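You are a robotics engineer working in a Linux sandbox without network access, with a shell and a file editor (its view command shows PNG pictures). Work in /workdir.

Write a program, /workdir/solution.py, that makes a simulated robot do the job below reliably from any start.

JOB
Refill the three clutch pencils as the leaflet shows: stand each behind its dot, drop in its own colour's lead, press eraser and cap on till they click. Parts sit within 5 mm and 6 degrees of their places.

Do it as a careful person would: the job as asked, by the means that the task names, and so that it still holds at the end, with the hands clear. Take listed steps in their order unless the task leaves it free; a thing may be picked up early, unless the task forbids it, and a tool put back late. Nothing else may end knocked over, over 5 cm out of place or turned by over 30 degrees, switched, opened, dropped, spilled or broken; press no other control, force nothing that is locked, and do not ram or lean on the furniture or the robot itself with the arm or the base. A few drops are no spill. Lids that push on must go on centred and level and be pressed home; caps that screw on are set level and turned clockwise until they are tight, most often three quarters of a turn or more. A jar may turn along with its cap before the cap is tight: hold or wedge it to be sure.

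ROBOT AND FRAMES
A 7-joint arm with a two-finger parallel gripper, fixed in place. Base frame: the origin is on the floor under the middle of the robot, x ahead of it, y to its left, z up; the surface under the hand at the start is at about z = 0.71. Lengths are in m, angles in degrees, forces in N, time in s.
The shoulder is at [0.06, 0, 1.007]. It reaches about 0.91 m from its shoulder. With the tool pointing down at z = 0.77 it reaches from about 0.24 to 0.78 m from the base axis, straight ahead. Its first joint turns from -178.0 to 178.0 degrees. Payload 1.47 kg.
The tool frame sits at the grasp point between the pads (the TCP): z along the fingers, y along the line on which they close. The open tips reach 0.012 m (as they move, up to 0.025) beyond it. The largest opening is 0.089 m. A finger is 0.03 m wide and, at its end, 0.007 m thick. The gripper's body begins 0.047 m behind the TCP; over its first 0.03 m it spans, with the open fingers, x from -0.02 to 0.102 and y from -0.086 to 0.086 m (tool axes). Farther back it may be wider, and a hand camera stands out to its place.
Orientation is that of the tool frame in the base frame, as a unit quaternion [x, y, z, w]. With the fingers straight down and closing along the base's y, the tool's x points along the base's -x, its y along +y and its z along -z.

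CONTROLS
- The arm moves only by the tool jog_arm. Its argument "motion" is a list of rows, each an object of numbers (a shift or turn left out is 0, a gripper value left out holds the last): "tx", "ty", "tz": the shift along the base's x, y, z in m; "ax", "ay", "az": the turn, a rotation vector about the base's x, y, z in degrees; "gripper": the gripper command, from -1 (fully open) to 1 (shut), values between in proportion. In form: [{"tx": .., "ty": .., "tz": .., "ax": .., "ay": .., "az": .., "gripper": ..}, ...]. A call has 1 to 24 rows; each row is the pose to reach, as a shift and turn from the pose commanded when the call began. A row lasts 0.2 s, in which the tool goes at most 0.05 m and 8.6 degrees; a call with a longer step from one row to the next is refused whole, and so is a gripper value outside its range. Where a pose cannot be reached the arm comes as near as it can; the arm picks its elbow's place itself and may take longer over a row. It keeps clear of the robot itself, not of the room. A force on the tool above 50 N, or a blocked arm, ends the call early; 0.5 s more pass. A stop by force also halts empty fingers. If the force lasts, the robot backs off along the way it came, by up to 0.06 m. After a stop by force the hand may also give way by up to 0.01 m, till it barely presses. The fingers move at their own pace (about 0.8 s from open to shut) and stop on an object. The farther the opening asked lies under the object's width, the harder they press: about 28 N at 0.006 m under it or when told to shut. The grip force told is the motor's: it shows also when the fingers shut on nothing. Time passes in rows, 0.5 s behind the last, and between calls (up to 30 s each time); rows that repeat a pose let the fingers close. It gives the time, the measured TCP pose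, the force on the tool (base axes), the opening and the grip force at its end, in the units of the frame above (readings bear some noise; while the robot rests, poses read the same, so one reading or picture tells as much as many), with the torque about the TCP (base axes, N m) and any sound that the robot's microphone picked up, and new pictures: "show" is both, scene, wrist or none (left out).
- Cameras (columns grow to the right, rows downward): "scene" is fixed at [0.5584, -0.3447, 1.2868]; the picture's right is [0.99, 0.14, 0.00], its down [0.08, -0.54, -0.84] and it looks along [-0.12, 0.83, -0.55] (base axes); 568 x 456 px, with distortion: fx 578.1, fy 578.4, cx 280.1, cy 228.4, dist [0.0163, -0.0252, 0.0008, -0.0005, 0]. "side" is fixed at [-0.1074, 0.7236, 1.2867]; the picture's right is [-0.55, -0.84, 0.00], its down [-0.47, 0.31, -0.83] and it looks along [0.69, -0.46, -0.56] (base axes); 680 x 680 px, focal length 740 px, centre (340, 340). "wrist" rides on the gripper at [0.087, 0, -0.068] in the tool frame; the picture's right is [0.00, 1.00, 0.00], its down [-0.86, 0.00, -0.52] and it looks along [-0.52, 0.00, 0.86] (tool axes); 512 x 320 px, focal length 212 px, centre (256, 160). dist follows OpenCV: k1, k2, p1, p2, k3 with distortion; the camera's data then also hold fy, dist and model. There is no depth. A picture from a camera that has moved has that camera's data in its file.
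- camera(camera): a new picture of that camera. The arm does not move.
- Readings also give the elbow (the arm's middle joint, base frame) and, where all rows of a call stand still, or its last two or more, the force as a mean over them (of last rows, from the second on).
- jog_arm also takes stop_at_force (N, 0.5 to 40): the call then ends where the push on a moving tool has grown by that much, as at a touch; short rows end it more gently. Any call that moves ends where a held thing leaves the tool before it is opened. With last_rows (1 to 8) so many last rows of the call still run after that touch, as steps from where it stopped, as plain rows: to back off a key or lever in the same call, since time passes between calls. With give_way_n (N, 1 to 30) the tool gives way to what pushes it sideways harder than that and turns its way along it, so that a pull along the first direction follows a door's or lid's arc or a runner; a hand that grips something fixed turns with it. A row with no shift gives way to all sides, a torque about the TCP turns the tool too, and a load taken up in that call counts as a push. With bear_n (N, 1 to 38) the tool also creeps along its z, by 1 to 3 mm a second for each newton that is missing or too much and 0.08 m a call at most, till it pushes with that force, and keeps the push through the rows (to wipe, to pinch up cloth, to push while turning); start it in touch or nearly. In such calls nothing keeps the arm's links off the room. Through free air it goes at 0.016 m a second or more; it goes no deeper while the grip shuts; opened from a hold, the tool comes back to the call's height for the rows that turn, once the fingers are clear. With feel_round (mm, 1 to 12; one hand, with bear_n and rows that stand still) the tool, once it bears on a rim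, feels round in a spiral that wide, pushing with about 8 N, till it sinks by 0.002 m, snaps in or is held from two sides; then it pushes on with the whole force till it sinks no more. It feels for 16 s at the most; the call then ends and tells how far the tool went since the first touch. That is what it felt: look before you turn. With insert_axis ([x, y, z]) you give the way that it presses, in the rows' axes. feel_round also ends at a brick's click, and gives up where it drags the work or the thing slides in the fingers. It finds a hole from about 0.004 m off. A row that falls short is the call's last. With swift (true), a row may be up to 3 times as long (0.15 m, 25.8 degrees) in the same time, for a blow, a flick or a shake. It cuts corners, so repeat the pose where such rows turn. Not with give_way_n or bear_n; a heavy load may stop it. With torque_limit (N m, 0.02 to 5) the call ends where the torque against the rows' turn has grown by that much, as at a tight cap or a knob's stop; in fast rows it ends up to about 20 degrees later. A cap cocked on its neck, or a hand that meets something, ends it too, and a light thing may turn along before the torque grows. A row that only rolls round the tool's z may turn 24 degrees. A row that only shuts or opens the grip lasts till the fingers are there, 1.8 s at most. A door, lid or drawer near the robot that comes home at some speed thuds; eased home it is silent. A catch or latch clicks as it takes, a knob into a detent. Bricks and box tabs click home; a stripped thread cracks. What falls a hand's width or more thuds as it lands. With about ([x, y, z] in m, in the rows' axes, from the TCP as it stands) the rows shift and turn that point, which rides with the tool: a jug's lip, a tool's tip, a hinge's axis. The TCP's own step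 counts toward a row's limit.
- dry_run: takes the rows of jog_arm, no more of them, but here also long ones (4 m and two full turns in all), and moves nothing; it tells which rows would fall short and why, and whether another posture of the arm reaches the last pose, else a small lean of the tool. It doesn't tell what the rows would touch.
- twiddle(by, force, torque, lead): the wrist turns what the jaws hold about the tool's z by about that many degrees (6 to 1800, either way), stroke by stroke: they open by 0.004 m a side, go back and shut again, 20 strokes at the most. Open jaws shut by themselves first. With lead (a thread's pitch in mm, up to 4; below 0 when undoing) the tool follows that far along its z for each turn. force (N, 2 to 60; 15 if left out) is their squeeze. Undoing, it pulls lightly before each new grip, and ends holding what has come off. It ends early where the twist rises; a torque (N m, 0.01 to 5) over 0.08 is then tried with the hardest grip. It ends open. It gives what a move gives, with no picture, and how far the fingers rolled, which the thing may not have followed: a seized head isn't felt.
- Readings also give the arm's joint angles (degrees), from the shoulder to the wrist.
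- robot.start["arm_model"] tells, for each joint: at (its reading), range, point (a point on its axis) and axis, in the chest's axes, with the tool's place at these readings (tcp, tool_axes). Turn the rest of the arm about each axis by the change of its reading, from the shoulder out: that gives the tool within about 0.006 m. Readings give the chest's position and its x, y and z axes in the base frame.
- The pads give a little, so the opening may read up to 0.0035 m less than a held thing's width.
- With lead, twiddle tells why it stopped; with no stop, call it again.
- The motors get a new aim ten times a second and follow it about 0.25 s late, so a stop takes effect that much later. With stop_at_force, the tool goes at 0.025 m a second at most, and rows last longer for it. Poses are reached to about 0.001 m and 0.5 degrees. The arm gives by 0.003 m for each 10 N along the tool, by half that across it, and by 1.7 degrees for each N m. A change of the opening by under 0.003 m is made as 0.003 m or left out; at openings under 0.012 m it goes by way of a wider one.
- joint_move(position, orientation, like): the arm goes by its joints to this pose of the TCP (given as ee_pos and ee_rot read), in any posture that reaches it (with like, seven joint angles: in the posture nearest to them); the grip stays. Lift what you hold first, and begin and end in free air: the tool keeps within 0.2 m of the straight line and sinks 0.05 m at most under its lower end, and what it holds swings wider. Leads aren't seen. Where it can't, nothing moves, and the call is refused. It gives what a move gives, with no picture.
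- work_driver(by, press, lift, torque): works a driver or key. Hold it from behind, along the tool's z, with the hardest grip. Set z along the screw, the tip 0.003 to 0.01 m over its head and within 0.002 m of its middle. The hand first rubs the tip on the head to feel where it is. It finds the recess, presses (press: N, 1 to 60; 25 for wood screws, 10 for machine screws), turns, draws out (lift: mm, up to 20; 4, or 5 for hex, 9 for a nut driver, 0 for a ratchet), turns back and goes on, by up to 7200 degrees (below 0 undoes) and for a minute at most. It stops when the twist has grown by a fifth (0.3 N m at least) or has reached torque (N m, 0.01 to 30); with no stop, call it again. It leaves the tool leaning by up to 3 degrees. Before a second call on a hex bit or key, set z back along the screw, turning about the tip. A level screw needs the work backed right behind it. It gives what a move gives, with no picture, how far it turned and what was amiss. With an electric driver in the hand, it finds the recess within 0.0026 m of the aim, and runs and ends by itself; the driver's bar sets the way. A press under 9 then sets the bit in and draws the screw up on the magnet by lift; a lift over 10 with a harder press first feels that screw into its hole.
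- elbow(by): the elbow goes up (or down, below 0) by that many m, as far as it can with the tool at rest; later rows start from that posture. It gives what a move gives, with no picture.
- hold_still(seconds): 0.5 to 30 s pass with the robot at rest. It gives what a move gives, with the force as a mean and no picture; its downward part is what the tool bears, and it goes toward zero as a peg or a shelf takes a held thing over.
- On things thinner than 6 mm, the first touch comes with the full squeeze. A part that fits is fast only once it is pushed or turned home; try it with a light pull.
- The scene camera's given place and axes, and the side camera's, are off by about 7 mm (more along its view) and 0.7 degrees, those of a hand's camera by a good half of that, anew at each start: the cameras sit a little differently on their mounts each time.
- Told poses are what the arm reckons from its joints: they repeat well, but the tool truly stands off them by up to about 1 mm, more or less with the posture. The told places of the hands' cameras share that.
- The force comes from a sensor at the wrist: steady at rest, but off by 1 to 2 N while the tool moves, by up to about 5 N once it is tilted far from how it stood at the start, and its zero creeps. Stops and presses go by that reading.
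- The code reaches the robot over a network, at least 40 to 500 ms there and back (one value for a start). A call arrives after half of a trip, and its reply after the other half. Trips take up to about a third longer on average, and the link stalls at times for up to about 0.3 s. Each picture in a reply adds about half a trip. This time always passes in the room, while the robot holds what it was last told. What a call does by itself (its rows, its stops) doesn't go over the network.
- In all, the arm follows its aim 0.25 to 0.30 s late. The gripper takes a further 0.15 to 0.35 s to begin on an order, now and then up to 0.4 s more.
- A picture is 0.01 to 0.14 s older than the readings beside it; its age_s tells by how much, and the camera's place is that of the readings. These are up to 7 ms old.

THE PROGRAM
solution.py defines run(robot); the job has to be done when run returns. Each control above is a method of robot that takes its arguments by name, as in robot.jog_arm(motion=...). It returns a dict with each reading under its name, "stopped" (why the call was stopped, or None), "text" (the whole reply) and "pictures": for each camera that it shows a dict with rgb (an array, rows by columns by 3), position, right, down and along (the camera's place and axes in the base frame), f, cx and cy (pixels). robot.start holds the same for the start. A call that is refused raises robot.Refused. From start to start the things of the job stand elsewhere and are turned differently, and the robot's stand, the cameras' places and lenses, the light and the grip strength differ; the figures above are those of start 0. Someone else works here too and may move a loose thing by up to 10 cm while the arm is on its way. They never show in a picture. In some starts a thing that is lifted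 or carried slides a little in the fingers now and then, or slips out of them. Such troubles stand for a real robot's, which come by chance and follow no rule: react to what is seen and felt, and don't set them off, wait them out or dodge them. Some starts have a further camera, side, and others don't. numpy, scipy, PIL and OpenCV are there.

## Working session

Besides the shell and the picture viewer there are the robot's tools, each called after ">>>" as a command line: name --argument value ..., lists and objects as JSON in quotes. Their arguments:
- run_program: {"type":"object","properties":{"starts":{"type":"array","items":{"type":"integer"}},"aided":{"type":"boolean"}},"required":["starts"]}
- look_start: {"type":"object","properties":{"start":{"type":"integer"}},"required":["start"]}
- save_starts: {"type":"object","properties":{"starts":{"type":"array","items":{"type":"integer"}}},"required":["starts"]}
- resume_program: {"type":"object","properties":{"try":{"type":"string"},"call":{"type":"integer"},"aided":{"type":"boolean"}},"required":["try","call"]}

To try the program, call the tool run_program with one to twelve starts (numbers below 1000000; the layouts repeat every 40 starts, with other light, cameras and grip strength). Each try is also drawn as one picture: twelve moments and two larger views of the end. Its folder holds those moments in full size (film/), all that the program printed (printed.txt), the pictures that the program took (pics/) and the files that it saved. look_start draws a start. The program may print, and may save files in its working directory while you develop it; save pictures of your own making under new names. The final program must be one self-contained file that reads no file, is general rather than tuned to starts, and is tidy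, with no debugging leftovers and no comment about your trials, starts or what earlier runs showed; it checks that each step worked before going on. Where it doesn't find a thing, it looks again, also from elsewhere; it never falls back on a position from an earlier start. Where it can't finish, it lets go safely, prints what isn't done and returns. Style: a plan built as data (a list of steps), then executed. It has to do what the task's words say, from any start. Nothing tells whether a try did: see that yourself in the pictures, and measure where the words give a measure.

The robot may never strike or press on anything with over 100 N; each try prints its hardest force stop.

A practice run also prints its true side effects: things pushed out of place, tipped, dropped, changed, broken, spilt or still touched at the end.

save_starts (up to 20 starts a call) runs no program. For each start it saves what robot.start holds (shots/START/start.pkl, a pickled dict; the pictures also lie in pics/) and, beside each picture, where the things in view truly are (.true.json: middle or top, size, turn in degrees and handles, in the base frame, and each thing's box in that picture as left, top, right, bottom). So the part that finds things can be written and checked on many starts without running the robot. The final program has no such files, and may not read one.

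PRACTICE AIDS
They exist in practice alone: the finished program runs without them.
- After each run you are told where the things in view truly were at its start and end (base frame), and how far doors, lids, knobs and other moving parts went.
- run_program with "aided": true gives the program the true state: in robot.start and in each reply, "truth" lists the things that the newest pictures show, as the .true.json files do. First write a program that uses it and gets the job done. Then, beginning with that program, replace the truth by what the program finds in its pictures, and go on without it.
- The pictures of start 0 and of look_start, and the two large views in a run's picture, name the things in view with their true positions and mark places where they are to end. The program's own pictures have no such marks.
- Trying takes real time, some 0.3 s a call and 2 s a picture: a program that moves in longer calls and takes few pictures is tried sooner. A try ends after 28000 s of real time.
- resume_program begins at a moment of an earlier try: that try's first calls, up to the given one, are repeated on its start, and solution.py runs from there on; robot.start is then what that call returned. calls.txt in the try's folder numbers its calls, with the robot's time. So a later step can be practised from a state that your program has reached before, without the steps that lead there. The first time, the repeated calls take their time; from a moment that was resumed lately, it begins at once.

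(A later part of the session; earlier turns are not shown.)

```bash
cd /workdir && cat src/0_doc.txt src/a_geometry.py src/b_kinematics.py src/c_shapes.py src/d_arm.py src/devlog.py build.py
```

```text
"""Refills three clutch pencils: stands each behind its dot, drops in its lead, and presses eraser and cap on.

The hand's camera is calibrated on the pencil stand. Every thing is found by fitting its shape to pictures, and is
looked at again just before it is taken or used. The job itself is the list PLAN at the end of this file.
"""
import math
from dataclasses import dataclass, field
from functools import cache, cached_property
from itertools import permutations, product

import cv2
import numpy as np
from scipy.spatial import ConvexHull
from scipy.spatial.transform import Rotation
from devlog import *  # dev

MM = 0.001
UP = np.array([0.0, 0.0, 1.0])


# --------------------------------------------------------------------------- geometry

def unit(v):
    v = np.asarray(v, float)
    return v / np.linalg.norm(v, axis=-1, keepdims=True)


def length(v):
    return float(np.linalg.norm(v))


def heading(deg):
    return np.array([math.cos(math.radians(deg)), math.sin(math.radians(deg)), 0.0])


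def bearing(v):
    return math.degrees(math.atan2(v[1], v[0]))


def wrap(deg):
    return (deg + 180.0) % 360.0 - 180.0


def angle_between(a, b):
    return math.degrees(math.acos(np.clip(unit(a) @ unit(b), -1.0, 1.0)))


def turn(axis, deg):
    return Rotation.from_rotvec(unit(axis) * math.radians(deg)).as_matrix()


def turn_vector(rot):
    return np.degrees(Rotation.from_matrix(rot).as_rotvec())


def shortest_turn(a, b):
    """The least rotation that takes direction a to direction b."""
    axis = np.cross(a, b)
    return turn(axis, angle_between(a, b)) if length(axis) > 1e-9 else np.eye(3)


def across(axis):
    """Two unit vectors square to axis and to each other."""
    u = unit(np.cross(UP if abs(axis[2]) < 0.9 else [1.0, 0.0, 0.0], axis))
    return u, np.cross(axis, u)


def hand_axes(side, lean, roll=0.0):
    """Tool axes with the camera on bearing `side`; `lean` swings the fingers that way from straight down."""
    h, a = heading(side), math.radians(lean)
    z = h * math.sin(a) - UP * math.cos(a)
    x = h * math.cos(a) + UP * math.sin(a)
    rot = np.column_stack([x, np.cross(z, x), z])
    return turn(h, roll) @ rot if roll else rot


@dataclass
class Pose:
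    pos: np.ndarray
    rot: np.ndarray

    def to_world(self, local):
        return np.asarray(local) @ self.rot.T + self.pos

    def to_local(self, world):
        return (np.asarray(world) - self.pos) @ self.rot

    def carrying(self, local):
        """The pose in the world of something that has the pose `local` in this frame."""
        return Pose(self.to_world(local.pos), self.rot @ local.rot)

    def seeing(self, world):
        """The pose in this frame of something that has the pose `world`."""
        return Pose(self.to_local(world.pos), self.rot.T @ world.rot)

    def shifted(self, by):
        return Pose(self.pos + by, self.rot)

    def toward(self, other, share):
        spin = Rotation.from_matrix(other.rot @ self.rot.T).as_rotvec()
        return Pose(self.pos + share * (other.pos - self.pos),
                    Rotation.from_rotvec(share * spin).as_matrix() @ self.rot)


def pose_with(local, world, rot):
    """The tool pose of orientation rot that has the tool point `local` at `world`."""
    return Pose(np.asarray(world) - rot @ np.asarray(local), rot)
from a_geometry import *


# --------------------------------------------------------------------------- the arm's model

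def spins(axis, radians):
    """Rotation matrices about the y (1) or z (2) axis."""
    c, s = np.cos(radians), np.sin(radians)
    i, j = (2, 0) if axis == 1 else (0, 1)
    out = np.zeros(np.shape(c) + (3, 3))
    out[..., axis, axis] = 1.0
    out[..., i, i], out[..., i, j], out[..., j, i], out[..., j, j] = c, -s, s, c
    return out


class Kinematics:
    """Forward and inverse kinematics of the arm, whose joints turn about z, y, z, y, z, y, z."""

    # Within these joint angles the wrist never has to flip and the camera stays clear of the forearm.
    EASY = ((-90, -70, -100, 20, -125, -55, -165), (170, 100, 100, 155, 125, 160, 165))

    def __init__(self, start):
        model = start["arm_model"]
        ranges = np.array(model["range"], float) + [8.0, -8.0]
        self.limits = np.column_stack([np.maximum(ranges[:, 0], self.EASY[0]), np.minimum(ranges[:, 1], self.EASY[1])])
        points = np.array(model["point"] + [model["tcp"]]) + start["chest position"]
        links = self.link_axes(np.array(model["at"])[None])
        self.shoulder = points[1]
        self.upper = (points[3] - points[1]) @ links[2][0]
        self.fore = (points[5] - points[3]) @ links[3][0]
        self.hand = (points[7] - points[5]) @ links[5][0]
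        self.tool_axes = links[6][0].T @ Rotation.from_matrix(np.array(model["tool_axes"]).T).as_matrix()

    @staticmethod
    def link_axes(angles):
        links, rot = [], np.eye(3)
        for i, angle in enumerate(np.radians(angles).T):
            rot = rot @ spins(2 - i % 2, angle)
            links.append(rot)
        return links

    def forward(self, angles):
        """Elbows, wrists and tool poses of the postures (n x 7)."""
        links = self.link_axes(np.atleast_2d(angles))
        elbow = self.shoulder + links[2] @ self.upper
        wrist = elbow + links[3] @ self.fore
        tools = [Pose(p, r) for p, r in zip(wrist + links[5] @ self.hand, links[6] @ self.tool_axes)]
        return elbow, wrist, tools

    def postures(self, pose):
        """All postures within the joints' ranges that reach the pose, sampled along the last joint."""
        q7 = np.radians(np.tile(np.arange(-170.0, 170.1, 2.0), 2))
        branch = np.repeat([1.0, -1.0], len(q7) // 2)
        link6 = pose.rot @ self.tool_axes.T @ spins(2, -q7)
        span = pose.pos - link6 @ self.hand - self.shoulder
        a, b, c = length(self.upper), length(self.fore), np.linalg.norm(span, axis=1)
        bend = (c * c - a * a - b * b) / (2 * a * b)
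        q4 = (np.arccos(np.clip(bend, -1, 1)) + math.atan2(self.upper[0], self.upper[2])
              - math.atan2(self.fore[0], self.fore[2]))
        chord = self.upper + spins(1, q4) @ self.fore
        beta = np.arctan2(chord[:, 0], chord[:, 2])
        d, axis6 = span / c[:, None], link6[:, :, 1]
        along = np.sum(d * axis6, 1)
        e = axis6 - along[:, None] * d
        size = np.maximum(np.linalg.norm(e, axis=1), 1e-9)
        e /= size[:, None]
        cos = -along / np.tan(q4 - beta) / size
        ok = (np.abs(bend) < 1) & (np.abs(cos) <= 1)
        m = cos[:, None] * e + (branch * np.sqrt(np.clip(1 - cos * cos, 0, 1)))[:, None] * np.cross(d, e)
        y3, z3 = np.cross(d, m), np.cos(beta)[:, None] * d - np.sin(beta)[:, None] * m
        link3 = np.stack([np.cross(y3, z3), y3, z3], 2)
        rest = (link3 @ spins(1, q4)).transpose(0, 2, 1) @ link6
        q = np.degrees(np.column_stack([
            np.arctan2(z3[:, 1], z3[:, 0]), np.arccos(np.clip(z3[:, 2], -1, 1)),
            np.arctan2(link3[:, 2, 1], -link3[:, 2, 0]), q4, np.arctan2(-rest[:, 0, 1], rest[:, 1, 1]),
            np.arctan2(-rest[:, 2, 0], rest[:, 2, 2]), q7]))[ok]
        mirrored = q * [1, -1, 1, 1, 1, 1, 1] + [180, 0, 180, 0, 0, 0, 0]
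        mirrored[:, [0, 2]] = wrap(mirrored[:, [0, 2]])
        q = np.vstack([q, mirrored])
        q[:, 5] = (q[:, 5] + 140.0) % 360.0 - 140.0
        return q[np.all((q > self.limits[:, 0]) & (q < self.limits[:, 1]), 1)]

    def strain(self, q):
        """How awkward postures are: joints near their ends, the elbow swung aside, the arm stretched."""
        room = np.minimum(q - self.limits[:, 0], self.limits[:, 1] - q)
        swing = np.degrees(np.arcsin(np.abs(np.sin(np.radians(q[:, 1])) * np.sin(np.radians(q[:, 2])))))
        return (np.sum(np.clip(1 - room / 30.0, 0, 1) ** 2, 1) * 4 + (swing / 35.0) ** 2 + (q[:, 2] / 110.0) ** 2
                + (q[:, 4] / 170.0) ** 2)

    def posture(self, pose, near=None, pull=1.0):
        """The easiest posture for the pose (close to `near`, if given) and its cost, or (None, inf)."""
        q = self.postures(pose)
        if not len(q):
            return None, math.inf
        cost = self.strain(q)
        if near is not None:
            cost = cost + pull * np.sum(((q - near) / 150.0) ** 2, 1)
        return q[np.argmin(cost)], float(cost.min())
from b_kinematics import *


# --------------------------------------------------------------------------- shapes (sizes in mm)

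COLOURS = ("pink", "blue", "green")
FIXTURES = ("stand", "rack", "rest", "leaflet", "backdrop")
LENGTH = {"pencil": 126 * MM, "lead": 95 * MM, "eraser": 16 * MM, "cap": 28 * MM}
RADIUS = {"pencil": 7 * MM, "lead": 2.8 * MM, "eraser": 4 * MM, "cap": 7 * MM}
FINGER_EDGE = 15.4 * MM
WIDE_OPEN = 0.0887
LEAFLET_SLOPE = 0.5


class Convex:
    """A convex piece of a thing, in the thing's own frame, and the colour that it shows."""

    def __init__(self, corners, colour=None):
        self.corners, self.colour = np.array(corners, float) * MM, colour
        planes = ConvexHull(self.corners).equations
        self.planes = planes[np.unique(planes.round(5), axis=0, return_index=True)[1]]

    def distance(self, points):
        return np.max(points @ self.planes[:, :3].T + self.planes[:, 3], -1)

    def entry(self, eye, rays, margin=0.0):
        """How far along the rays from the eye the piece, grown by the margin, begins; inf where they miss it."""
        at_eye = self.planes[:, :3] @ eye + self.planes[:, 3] - margin
        slope = rays @ self.planes[:, :3].T
        crossing = -at_eye / np.where(np.abs(slope) < 1e-12, 1e-12, slope)
        enter = np.max(np.where(slope < 0, crossing, 0.0), -1)
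        return np.where(enter < np.min(np.where(slope >= 0, crossing, np.inf), -1), enter, np.inf)


def box(x, y, z, colour=None):
    return Convex([(a, b, c) for a in x for b in y for c in z], colour)


def round_piece(z, diameter, colour=None, at=(0.0, 0.0)):
    """A cylinder or cone along z."""
    ring = np.array([heading(a)[:2] for a in range(0, 360, 15)]) / 2
    return Convex([(*(at + p * d), h) for h, d in zip(z, np.broadcast_to(diameter, len(z))) for p in ring], colour)


@cache
def part_pieces(kind, colour):
    """The parts stand on their origin as they do in the finished pencil."""
    if kind == "pencil":
        return [round_piece((0, 8), (4, 7), "white"), round_piece((8, 22), (7, 14), colour),
                round_piece((22, 57), 15, colour), round_piece((57, 112), 14, colour),
                round_piece((112, 126), 9, "white")]
    if kind == "lead":
        return [round_piece((0, 95), 5.6, colour)]
    if kind == "eraser":
        return [round_piece((0, 6), 5, "white"), round_piece((6, 9), 7, "white"), round_piece((9, 16), 8, "white")]
    return [round_piece((0, 28), 14, colour)]


@cache
def fixture_pieces(kind):
    """The fixtures stand on their origin; y points away from their front."""
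    if kind == "stand":
        holes = [round_piece((56, 56.05), 16.3, "dark", (x, 4)) for x in (-50, 0, 50)]
        dots = [round_piece((56, 56.05), 13.5, "paint", (x, -21)) for x in (-50, 0, 50)]
        return [box((-85, 85), (-32, 32), (0, 56)), box((-88, 88), (-35, 35), (0, 6))] + holes + dots
    if kind == "rack":
        tubes = [round_piece((11, 50), 11, "teal", (x, 50)) for x in (-45, 0, 45)]
        pegs = [round_piece((11, 21), 8.4, None, (x, -50)) for x in (-45, 0, 45)]
        return [box((-75, 75), (-75, 75), (0, 11), "brown")] + tubes + pegs
    if kind == "rest":
        return [box((-80, 80), (-75, 75), (0, 6))] + [box((x - 5, x + 5), (-73, 73), (6, 27)) for x in (-29, 29)]
    if kind == "backdrop":
        return [box((-900, 900), (40, 200), (0, 700))]
    return [Convex([(x, y, z) for x in (-210, 210) for y, z in ((-96, 0), (96, 0), (265 * LEAFLET_SLOPE - 96, 265))], "white")]


def fingertip(opening):
    """How far the fingertips reach beyond the TCP."""
    return (math.sqrt(55.0 ** 2 - (opening / MM / 2 - 8.9) ** 2) - 30.04) * MM


def hand_boxes(opening):
    """Boxes (x, y, z ranges) round the fingers, the gripper's body, the camera and the wrist."""
    gap, tip = opening / MM / 2, fingertip(opening) / MM
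    finger = [((-15.4, 15.4), (gap, gap + 7), (tip - 20, tip)), ((-15.4, 15.4), (gap, gap + 13), (tip - 40, tip - 20)),
              ((-19, 19), (gap, gap + 34), (tip - 72, tip - 40)), ((-19, 19), (0, max(gap + 34, 64)), (-115, tip - 72))]
    mirrored = [(x, (-y[1], -y[0]), z) for x, y, z in finger]
    return finger + mirrored + [
        ((-21, 21), (-30, 30), (-75, -47)), ((-55, 38), (-38, 38), (-115, -72)), ((-45, 45), (-52, 52), (-160, -115)),
        ((70, 107), (-18, 18), (-99, -58)), ((35, 90), (-8, 8), (-135, -90)), ((-48, 48), (-48, 48), (-290, -160))]


@cache
def hand_pieces(opening):
    return [box(*ranges) for ranges in hand_boxes(opening)]


@cache
def hand_cloud(opening):
    """Points all over the hand, closest together at the fingertips."""
    clouds = []
    for ranges in hand_boxes(opening):
        step = np.interp(ranges[2][1], (-170, -60, 10, 20), (16, 7, 3, 2))
        ticks = [np.linspace(lo, hi, math.ceil((hi - lo) / step) + 1) for lo, hi in ranges]
        grid = np.stack(np.meshgrid(*ticks), -1).reshape(-1, 3)
        clouds.append(grid[np.any(grid[:, :, None] == np.array(ranges), (1, 2))])
    return np.vstack(clouds) * MM


@dataclass(eq=False)
class Thing:
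    kind: str
    colour: str
    pose: Pose

    def __str__(self):
        return f"the {self.kind}" if self.kind in FIXTURES + ("eraser",) else f"the {self.colour} {self.kind}"

    @property
    def pieces(self):
        return fixture_pieces(self.kind) if self.kind in FIXTURES else part_pieces(self.kind, self.colour)

    @cached_property
    def corners(self):
        return np.vstack([piece.corners for piece in self.pieces])

    @cached_property
    def bounds(self):
        return np.array([self.corners.min(0), self.corners.max(0)])

    @property
    def axis(self):
        return self.pose.rot[:, 2]

    @property
    def middle(self):
        return self.at(LENGTH.get(self.kind, 0.0) / 2)

    @property
    def top(self):
        return self.at(LENGTH[self.kind])

    @property
    def lying(self):
        return abs(self.axis[2]) < 0.6

    def at(self, height):
        return self.pose.pos + height * self.axis

    def posed(self, pose):
        return Thing(self.kind, self.colour, pose)

    def reversed(self):
        return self.posed(Pose(self.top, self.pose.rot * [-1, 1, -1]))

    def distance(self, points, within=0.03):
        """How near the points come to the thing, as far as that is less than `within`."""
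        local = self.pose.to_local(points)
        for axis, (low, high) in enumerate(self.bounds.T):
            local = local[(local[:, axis] > low - within) & (local[:, axis] < high + within)]
        return min(piece.distance(local).min(initial=within) for piece in self.pieces) if len(local) else within

    def hides(self, eye, points, margin=0.0):
        eye, points = self.pose.to_local(eye), self.pose.to_local(points)
        return np.any([piece.entry(eye, points - eye, margin) < 1 for piece in self.pieces], 0)
from c_shapes import *


# --------------------------------------------------------------------------- the arm

class Trouble(Exception):
    """Something didn't go as planned."""


def tool_pose(reply):
    return Pose(np.array(reply["ee_pos"]), Rotation.from_quat(reply["ee_rot"]).as_matrix())


class Arm:
    """The robot's controls, and its newest readings."""

    ROWS = 24

    def __init__(self, robot):
        self.robot, self.clicks = robot, 0
        self.note(robot.start)

    def note(self, reply):
        self.pose, self.joints = tool_pose(reply), np.array(reply["joint angles"])
        self.opening = reply["opening"]
        self.clicks += any(sound in str(reply.get("heard")) for sound in ("snap", "click"))
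        log_reply(reply)  # dev
        return reply

    def move(self, pose, step=0.03, stop_at_force=None):
        """Goes straight to the pose in rows of that length; tells whether something stopped the tool."""
        options = {} if stop_at_force is None else {"stop_at_force": stop_at_force}
        for _ in range(8):
            shift, spin = pose.pos - self.pose.pos, turn_vector(pose.rot @ self.pose.rot.T)
            count = max(math.ceil(length(shift) / step), math.ceil(length(spin) / 7.0), 1)
            rows = [dict(zip(("tx", "ty", "tz", "ax", "ay", "az"), (np.r_[shift, spin] * (i + 1) / count).tolist()))
                    for i in range(min(count, self.ROWS))]
            stopped = self.note(self.robot.jog_arm(motion=rows, **options))["stopped"] is not None
            if stopped or count <= self.ROWS:
                break
        return stopped

    def swing(self, pose, posture):
        """A move by the joints; tells whether the robot took it on."""
        try:
            self.note(self.robot.joint_move(position=pose.pos.tolist(), like=posture.tolist(),
                                            orientation=Rotation.from_matrix(pose.rot).as_quat().tolist()))
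        except self.robot.Refused:
            log("refused", sys.exc_info()[1], self.joints, posture)  # dev
            return False
        return True

    def grip(self, opening):
        self.note(self.robot.jog_arm(motion=[{"gripper": float(np.clip(1 - 2 * opening / WIDE_OPEN, -1, 1))}]))

    def picture(self):
        return self.note(self.robot.jog_arm(motion=[{"tz": 0.0}], show="wrist"))["pictures"]["wrist"]["rgb"]
import sys,time,pickle,os
import numpy as np
np.set_printoptions(suppress=True,precision=1,linewidth=200)
_F=[None]; NOW=[0.0]; DUMP=[]; CALLS=[-1]
def log(*a):
    if _F[0] is None: _F[0]=open('log.txt' if '/runs/' in os.getcwd() else '/dev/null','w')
    print('%6.1f'%NOW[0],*['%.2f'%x if isinstance(x,(float,np.floating)) else x for x in a],file=_F[0],flush=True)
    if os.environ.get('V'): print(*a)
def log_reply(r):
    NOW[0]=r['time']; CALLS[0]+=1
    odd={k:v for k,v in r.items() if v is not None and k not in ('time','ee_pos','ee_rot','force','moment','opening','gripper_force','joint angles','elbow','chest position','chest axes','text','pictures','arm_model','truth','mean force',"joints allow a turn about the tool's z of")}
    st=odd.pop('stopped',None)
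    if st and 'by as much as was asked' not in st: odd['stopped']=st[:70]
    log('      !' if odd else '      .',CALLS[0],odd or '','STOP' if st else '','F',np.array(r['force']),'p',np.array(r['ee_pos'])*1000,'op %.1f'%(r['opening']*1000))
def dump(tag,view,things,held=None):
    DUMP.append(dict(tag=tag,time=NOW[0],rgb=view.raw,tool=T(view.tool),opening=view.opening,things=[(t.kind,t.colour,T(t.pose)) for t in things],held=held and (held.kind,held.colour,T(held.pose))))
    log('    view',len(DUMP)-1,tag,'call',CALLS[0])
def save_dump(start,camera):
    if '/runs/' in os.getcwd(): pickle.dump((start,T(camera.mount),camera.gains,DUMP),open('dump.pkl','wb'))
def T(p): return (p.pos,p.rot)
import re,sys,glob
dev='dev' in sys.argv
out=[open('/workdir/src/0_doc.txt').read()]
if dev: out.append("import sys; sys.path.insert(0,'/workdir/src')\n")
for f in sorted(glob.glob('/workdir/src/[a-z]_*.py'),key=lambda f:(f.split('/')[-1][0],['e_views.py','e_vision.py','e_world.py'].index(f.split('/')[-1]) if '/e_' in f else 0)):
    for l in open(f):
        if re.match(r'from [a-z]_\w+ import \*',l) or (not dev and l.rstrip().endswith('# dev')): continue
        out.append(l)
s=re.sub(r'\n{4,}','\n\n\n',''.join(out))
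compile(s,'solution.py','exec')
open('/workdir/solution.py','w').write(s); print(len(s.splitlines()),'lines')
```

```bash
cd /workdir && cat src/e_views.py src/e_vision.py
```

```text
from d_arm import *


# --------------------------------------------------------------------------- pictures

# Each paint's hue and its spread in degrees, and the saturations at which it begins to count and counts fully.
HUES = {"pink": (340, 20, 0.12, 0.30), "blue": (218, 20, 0.10, 0.28), "green": (118, 42, 0.14, 0.32),
        "teal": (180, 24, 0.10, 0.25), "wood": (30, 16, 0.25, 0.45)}


def ramp(value, low, high):
    return np.clip((value - low) / (high - low), 0.0, 1.0)


def sample(image, pixels):
    """The image's values between its pixels."""
    flat = np.asarray(pixels, np.float32).reshape(-1, 2)
    values = cv2.remap(image, flat[:, None, 0], flat[:, None, 1], cv2.INTER_LINEAR, borderMode=cv2.BORDER_REPLICATE)
    return values.reshape(pixels.shape[:-1] + image.shape[2:])


class Camera:
    """The hand's camera: its lens, its pose in the tool frame and its colour cast."""

    def __init__(self, start):
        picture = start["pictures"]["wrist"]
        told = Pose(np.array(picture["position"]), np.column_stack([picture[k] for k in ("right", "down", "along")]))
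        self.mount = self.told_mount = tool_pose(start).seeing(told)
        self.focal, self.centre = picture["f"], np.array([picture["cx"], picture["cy"]]) - 0.5
        self.size = picture["rgb"].shape[1::-1]
        pixels = np.stack(np.meshgrid(*map(np.arange, self.size)), -1)
        self.rays = np.dstack([(pixels - self.centre) / self.focal, np.ones(pixels.shape[:2])])
        self.gains = np.array([0.96, 0.985, 1.06])

    def pixels(self, local):
        return local[..., :2] / np.maximum(local[..., 2:], 1e-3) * self.focal + self.centre


class View:
    """A picture, with the pose and the opening that the hand had, and the part that it held (in the tool frame)."""

    def __init__(self, camera, raw, tool, opening, held=None):
        self.camera, self.raw, self.tool, self.opening = camera, raw, tool, opening
        self.load = [held.posed(tool.carrying(held.pose))] if held else []
        self.rgb = (raw * camera.gains).astype(np.float32)
        self.maps, self.layers = {}, {}

    def from_tool(self):
        """The same picture, for fitting things in the tool frame."""
        return View(self.camera, self.raw, Pose(np.zeros(3), np.eye(3)), self.opening)

    @property
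    def pose(self):
        return self.tool.carrying(self.camera.mount)

    def project(self, points):
        return self.camera.pixels(self.pose.to_local(points))

    @cached_property
    def hsv(self):
        hue, saturation, value = cv2.split(cv2.cvtColor(cv2.GaussianBlur(self.rgb, (0, 0), 0.6), cv2.COLOR_RGB2HSV))
        return hue, saturation * value / (value + 6), value

    def shade(self, name):
        """How much each pixel looks like the named colour, from 0 to 1."""
        if name not in self.maps:
            hue, saturation, value = self.hsv
            if name in HUES:
                middle, spread, low, high = HUES[name]
                shade = ramp(np.abs(wrap(hue - middle)), 1.4 * spread, 0.7 * spread) * ramp(saturation, low, high)
            elif name == "paint":
                shade = np.max([self.shade(colour) for colour in COLOURS], 0)
            elif name == "other":
                shade = 1 - self.shade("wood")
            elif name == "brown":
                table = hue[(self.shade("wood") > 0.9) & (saturation > 0.58)]
                shade = self.shade("wood") * ramp((np.median(table) if table.size else 35) - hue, 2, 10)
            elif name == "dark":
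                shade = ramp(value / cv2.blur(value, (41, 41)), 0.85, 0.45) * ramp(saturation, 0.55, 0.35)
            else:
                shade = ramp(self.rgb[..., 2] / np.maximum(value, 0.5 * cv2.blur(value, (41, 41)) + 5), 0.5, 1.0)
                shade = shade * ramp(saturation, 0.5, 0.3)
            self.maps[name] = shade.astype(np.float32)
        return self.maps[name]

    def patches(self, pieces, pose, margin=0.0):
        """Windows of the picture round the pieces, and the depths at which their pixels meet them."""
        eye = pose.seeing(self.pose)
        for piece in pieces:
            corners = eye.to_local(piece.corners)
            pixels = self.camera.pixels(corners)
            pad = 2 + 2 * margin * self.camera.focal / max(corners[:, 2].min(), 0.02)
            low, high = (np.clip(p, 0, self.camera.size).astype(int) for p in (pixels.min(0) - pad, pixels.max(0) + pad))
            window = np.s_[low[1]:high[1], low[0]:high[0]]
            if corners[:, 2].max() > 0 and np.all(high > low):
                yield window, piece.entry(eye.pos, self.camera.rays[window] @ eye.rot.T, margin).astype(np.float32)

    def render(self, patches):
        depth = np.full(self.raw.shape[:2], np.inf, np.float32)
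        for window, patch in patches:
            np.minimum(depth[window], patch, out=depth[window])
        return depth

    def depth(self, things):
        """The depth at which each pixel meets the hand, its load or one of the things."""
        shapes = [("hand", hand_pieces(round(self.opening, 3))[:8], self.tool, 0.0)]
        shapes += [(thing, thing.pieces, thing.pose, 0.0 if thing.kind in FIXTURES else 1.5 * MM)
                   for thing in things + self.load]
        for key, pieces, pose, margin in shapes:
            known = self.layers.get(key)
            if known is None or known[0] is not pose or known[1] is not self.camera.mount:
                self.layers[key] = pose, self.camera.mount, list(self.patches(pieces, pose, margin))
        return self.render(patch for key, *_ in shapes for patch in self.layers[key][2])

    def sees(self, points, depth):
        """Which points lie in the picture with nothing in front of them."""
        local = self.pose.to_local(points)
        pixels = np.rint(self.camera.pixels(local)).astype(int)
        inside = np.all((pixels >= 3) & (pixels < np.array(self.camera.size) - 3), -1) & (local[..., 2] > 0.03)
        pixels[~inside] = 0
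        return inside & (local[..., 2] < depth[pixels[..., 1], pixels[..., 0]] + 2 * MM)
from e_views import *


# --------------------------------------------------------------------------- fitting shapes to pictures

@dataclass
class Slack:
    """How far a pose may be off: shifts in mm and turns in degrees, along and about some axes."""
    shifts: tuple
    turns: tuple
    axes: np.ndarray = field(default_factory=lambda: np.eye(3))

    def apply(self, pose, pivot, amounts):
        spin = Rotation.from_rotvec(self.axes @ np.radians(amounts[3:6] * self.turns)).as_matrix()
        return Pose(pivot + spin @ (pose.pos - pivot) + self.axes @ (amounts[:3] * self.shifts) * MM, spin @ pose.rot)


@dataclass
class Edges:
    """Points on a thing's outline in a view, and where the picture has the edge along the normal of each."""
    view: View
    points: np.ndarray
    normals: np.ndarray
    places: np.ndarray
    weights: np.ndarray

    def misses(self, pose, camera_pose):
        pixels = self.view.camera.pixels(camera_pose.to_local(pose.to_world(self.points)))
        return np.sum(pixels * self.normals, 1) - self.places


def outline(view, thing, piece, depth):
    """The points of a piece's outline that show in the view, and their outward normals in the picture."""
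    eye = thing.pose.seeing(view.pose)
    corners = eye.to_local(piece.corners)
    pixels = view.camera.pixels(corners)
    first = cv2.convexHull(pixels.astype(np.float32), returnPoints=False)[:, 0]
    second = np.roll(first, -1)
    sides = pixels[second] - pixels[first]
    ends = np.r_[0, np.cumsum(np.linalg.norm(sides, axis=1))]
    if corners[:, 2].min() < 0.02 or ends[-1] < 6:
        return np.empty((0, 3)), np.empty((0, 2))
    side, share = np.divmod(np.interp(np.arange(0.3, ends[-1], max(1.5, ends[-1] / 160)), ends, np.arange(len(ends))), 1)
    side = side.astype(int)
    points = piece.corners[first[side]] * (1 - share[:, None]) + piece.corners[second[side]] * share[:, None]
    normals = unit(sides[side, ::-1] * [1, -1])
    shown = view.sees(thing.pose.to_world(points), depth)
    rays = points - eye.pos
    beside = rays + np.c_[normals, np.zeros(len(side))] @ eye.rot.T * corners[:, 2].mean() * 1.5 / view.camera.focal
    for other in thing.pieces:
        if other is not piece:
            shown &= other.entry(eye.pos, rays) > 0.995
            if other.colour == piece.colour:
                shown &= np.isinf(other.entry(eye.pos, beside))
    return points[shown], normals[shown]


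def edge_offsets(view, colour, pixels, normals, reach):
    """How far outward of the pixels the colour ends, and how clearly."""
    steps = np.arange(-reach - 2, reach + 2.1, 0.5)
    shade = sample(view.shade(colour), pixels[:, None] + steps[:, None] * normals[:, None])
    drop = np.lib.stride_tricks.sliding_window_view(shade, 9, 1) @ np.array([1, 1, 1, 1, 0, -1, -1, -1, -1]) / 4
    best = np.argmax(drop * (1 - 0.5 * (steps[4:-4] / reach) ** 2), 1)
    offsets, clearness = steps[4:-4][best], drop[np.arange(len(best)), best]
    steps = np.arange(-3, 3.1, 0.5)
    rgb = sample(view.rgb, pixels[:, None] + (offsets[:, None] + steps)[..., None] * normals[:, None])
    ends = np.stack([rgb[:, 1:3].mean(1), rgb[:, -3:-1].mean(1)], 1)
    tie = 0.03 * np.sum(ends.mean(1) ** 2, 1)[:, None, None] + 1
    mix = np.linalg.solve(ends @ ends.transpose(0, 2, 1) + tie + 0.1 * np.eye(2), ends @ rgb.transpose(0, 2, 1) + tie)
    inside = np.clip(mix[:, 0] / np.maximum(mix.sum(1), 0.2), 0, 1)[:, 3:-3]
    return offsets + 0.5 * np.sum(inside - 0.5, 1), ramp(clearness, 0.08, 0.4)


def find_edges(view, thing, others, reach):
    depth, found = view.depth(others), [(np.empty((0, 3)), np.empty((0, 2)), np.empty(0), np.empty(0))]
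    for piece in thing.pieces:
        points, normals = outline(view, thing, piece, depth) if piece.colour else found[0][:2]
        if len(points):
            pixels = view.project(thing.pose.to_world(points))
            offsets, weights = edge_offsets(view, piece.colour, pixels, normals, reach)
            found.append((points, normals, np.sum(pixels * normals, 1) + offsets, weights))
    return Edges(view, *map(np.concatenate, zip(*found)))


def solve(misses, weights, amounts, tolerance):
    """Robust least squares; the amounts are in units of how large they are expected to be."""
    for share in (4, 2, 1, 1):
        miss = misses(amounts)
        slopes = np.array([misses(amounts + step) - miss for step in 1e-4 * np.eye(len(amounts))]) / 1e-4
        weighted = slopes * weights / (1 + (miss / (share * tolerance)) ** 2)
        amounts = amounts - np.linalg.solve(weighted @ slopes.T + np.eye(len(amounts)), weighted @ miss + amounts)
    return amounts


def fit(thing, views, others, slack, reaches=(8, 5, 3, 2), pivot=None):
    """The thing moved till its outline lies on the pictures' edges, and the share of it that does."""
    start, pivot, amounts = thing.pose, thing.middle if pivot is None else pivot, np.zeros(7)
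    eyes = [view.pose for view in views]
    for reach in reaches:
        edges = [find_edges(view, thing, others, reach) for view in views]
        weights = np.concatenate([e.weights for e in edges])

        def misses(amounts):
            pose = slack.apply(start, pivot, amounts)
            return np.concatenate([e.misses(pose, eye) for e, eye in zip(edges, eyes)]) + 0.1 * amounts[6]

        amounts = solve(misses, weights, amounts, 0.3 * reach)
        thing = thing.posed(slack.apply(start, pivot, amounts))
    return thing, float(np.sum(weights * np.exp(-misses(amounts) ** 2)) / (len(weights) + 3))


def likeness(thing, views, others):
    """How well a part's outline covers its colour in the views: what both cover as a share of what either does."""
    colour, both, either = "white" if thing.kind == "eraser" else thing.colour, 0.0, 10.0
    for view in views:
        depth = view.render(view.patches([piece for piece in thing.pieces if piece.colour == colour], thing.pose))
        body, shown = np.isfinite(depth), depth < view.depth(others) + MM
        size = 2 * round(9 * MM * view.camera.focal / length(view.pose.pos - thing.middle)) + 1
        around = (cv2.dilate(shown.astype(np.uint8), np.ones((size, size))) > 0) & ~body
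        around &= np.isinf(view.depth([other for other in others if other.kind not in ("rack", "rest")]))
        if shown.any() and around.any():
            ground = min(np.median(view.shade(colour)[around]) + 0.05, 0.4)
            inside, outside = (ramp(view.shade(colour)[pixels], ground, 0.8).sum() for pixels in (shown, around))
            both, either = both + inside, either + shown.sum() + outside
    return float(both / either)


# --------------------------------------------------------------------------- searching pictures

def probes(kind, colour):
    """Groups of points in a thing's frame: their weight, and the colour that they show (or don't, below 0)."""
    def grid(xs, ys, zs):
        return np.array(list(product(xs, ys, zs)), float) * MM

    def rim(x, y, z):
        return np.vstack([grid((-x, x), np.linspace(-y, y, 5)[1:-1], [z]), grid(np.linspace(-x, x, 5)[1:-1], (-y, y), [z])])

    if kind == "stand":
        return [(0.4, "paint", grid((-50, 0, 50), [-21], [56])), (0.2, "dark", grid((-50, 0, 50), [4], [56])),
                (0.4, "white", grid((-75, -25, 25, 75), (-22, 22), [56])), (-0.4, "white", rim(105, 52, 56))]
    if kind == "rack":
        return [(0.5, "teal", grid((-45, 0, 45), [50], (24, 40))), (0.5, "brown", rim(68, 68, 11)),
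                (-0.5, "brown", rim(86, 86, 11))]
    if kind == "leaflet":
        def board(xs, ups):
            return np.array([(x, up * LEAFLET_SLOPE - 96, up) for x in xs for up in ups]) * MM
        return [(1, "white", np.vstack([board(range(-200, 201, 50), [8]), board((-200, 200), (40, 80))])),
                (-0.5, "white", grid(range(-200, 201, 50), [-108], [0])), (-0.5, "white", board((-222, 222), (8, 40, 80)))]
    size, aside = LENGTH[kind] / MM, RADIUS[kind] / MM + 5
    first, last = {"pencil": (16, 106), "lead": (4, 91), "eraser": (2, 14), "cap": (4, 24)}[kind]
    along = np.linspace(first, last, 3 + (last - first) // 15)
    inside, outside = ("white", "other") if kind == "eraser" else (colour, colour)
    return [(1, inside, grid([0], [0], along)), (-0.6, outside, grid((-aside, aside), [0], along)),
            (-0.4, outside, grid([0], [0], (-4, size + 4)))]


class Search:
    """Lays the views over each other on level planes, and slides things' probes across them."""

    def __init__(self, views, others, middle, reach, cell=2 * MM, blind=("leaflet",)):
        """The pixels that show things of the kinds `blind` are left out, whatever is in front of them."""
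        self.views, self.depths, self.planes = views, [view.depth(others) for view in views], {}
        for view, depth in zip(views, self.depths):
            covered = np.isfinite(view.depth([thing for thing in others if thing.kind in blind]))
            depth[cv2.dilate(covered.astype(np.uint8), np.ones((5, 5))) > 0] = 0
        self.cell, self.corner, self.count = cell, np.array(middle[:2]) - reach, round(2 * reach / cell)

    def plane(self, colour, height):
        if (colour, height) not in self.planes:
            total = np.zeros((self.count, self.count, 2), np.float32)
            for view, depth in zip(self.views, self.depths):
                eye, camera = view.pose, view.camera
                away = (height - eye.pos[2]) / np.minimum(camera.rays @ eye.rot[2], -1e-6)
                seen = ((away > 0) & (away < 1.5) & (away < depth + 2 * MM)).astype(np.float32)
                lens = np.array([[camera.focal, 0, camera.centre[0]], [0, camera.focal, camera.centre[1]], [0, 0, 1]])
                warp = lens @ np.column_stack([eye.rot[0] * self.cell, eye.rot[1] * self.cell,
                                               eye.to_local(np.r_[self.corner, height])])
                total += cv2.warpPerspective(np.dstack([seen * view.shade(colour), seen]), warp, total.shape[:2],
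                                             flags=cv2.INTER_LINEAR | cv2.WARP_INVERSE_MAP)
            self.planes[colour, height] = total[..., 0] / (total[..., 1] + 0.3)
        return self.planes[colour, height]

    def find(self, kind, colour, poses, count=1):
        """The best places for the thing; it takes one of the poses, shifted level."""
        best, which = np.full((self.count, self.count), -1, np.float32), np.zeros((self.count, self.count), int)
        for index, pose in enumerate(poses):
            score = np.zeros_like(best)
            for weight, shade, points in probes(kind, colour):
                for x, y, z in pose.to_world(points):
                    i, j = round(y / self.cell), round(x / self.cell)
                    if max(abs(i), abs(j)) < self.count:
                        part = self.plane(shade, round(z / 0.003) * 0.003)[max(i, 0):self.count + min(i, 0),
                                                                           max(j, 0):self.count + min(j, 0)]
                        score[max(-i, 0):, max(-j, 0):][:part.shape[0], :part.shape[1]] += weight / len(points) * part
            which[score > best] = index
            best = np.maximum(best, score)
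        found, best = [], np.pad(best[8:-8, 8:-8], 8, constant_values=-1)
        for _ in range(count):
            i, j = np.unravel_index(np.argmax(best), best.shape)
            shift = np.r_[self.corner + np.array([j, i]) * self.cell, 0]
            found.append((float(best[i, j]), Thing(kind, colour, poses[which[i, j]].shifted(shift))))
            cv2.circle(best, (int(j), int(i)), round(0.012 / self.cell), -1, -1)
        return found


def calibrate(camera, views, stand):
    """Sets the camera's mount and colour cast by views of the stand; gives the stand and the typical miss in pixels."""
    edges = []
    for view in views:
        score, near = Search([view], [], stand.pose.pos, 0.13).find("stand", None, [Pose(UP * stand.pose.pos, stand.pose.rot)])[0]
        near, share = fit(near, [view], [], Slack((5, 5, 5), (1, 1, 3)))
        if share > 0.5 and length(near.pose.pos - stand.pose.pos) < 0.03:
            edges.append(find_edges(view, near, [], 2))
    on_mount, on_table = Slack((6, 6, 6), (0.6, 0.6, 0.6)), Slack((10, 10, 3), (0.02, 0.02, 2))

    def poses(amounts):
        return (on_mount.apply(camera.told_mount, camera.told_mount.pos, amounts[:6]),
                on_table.apply(stand.pose, stand.pose.pos, amounts[6:]))

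    def misses(amounts):
        mount, pose = poses(amounts)
        return np.concatenate([e.misses(pose, e.view.tool.carrying(mount)) for e in edges]) + 0.1 * amounts[12]

    if len(edges) < 4:
        return stand, math.inf
    weights, amounts = np.concatenate([e.weights for e in edges]), np.zeros(13)
    for tolerance in (3, 0.6):
        amounts = solve(misses, weights, amounts, tolerance)
    camera.mount, pose = poses(amounts)
    bare = pose.to_world(np.array(list(product((-70, -25, 25, 70), (-15, 20), [56]))) * MM)
    grey = np.median([sample(e.view.rgb, e.view.project(bare)) for e in edges], (0, 1))
    camera.gains = camera.gains * grey.mean() / grey
    return stand.posed(pose), float(np.median(np.abs(misses(amounts))))
```

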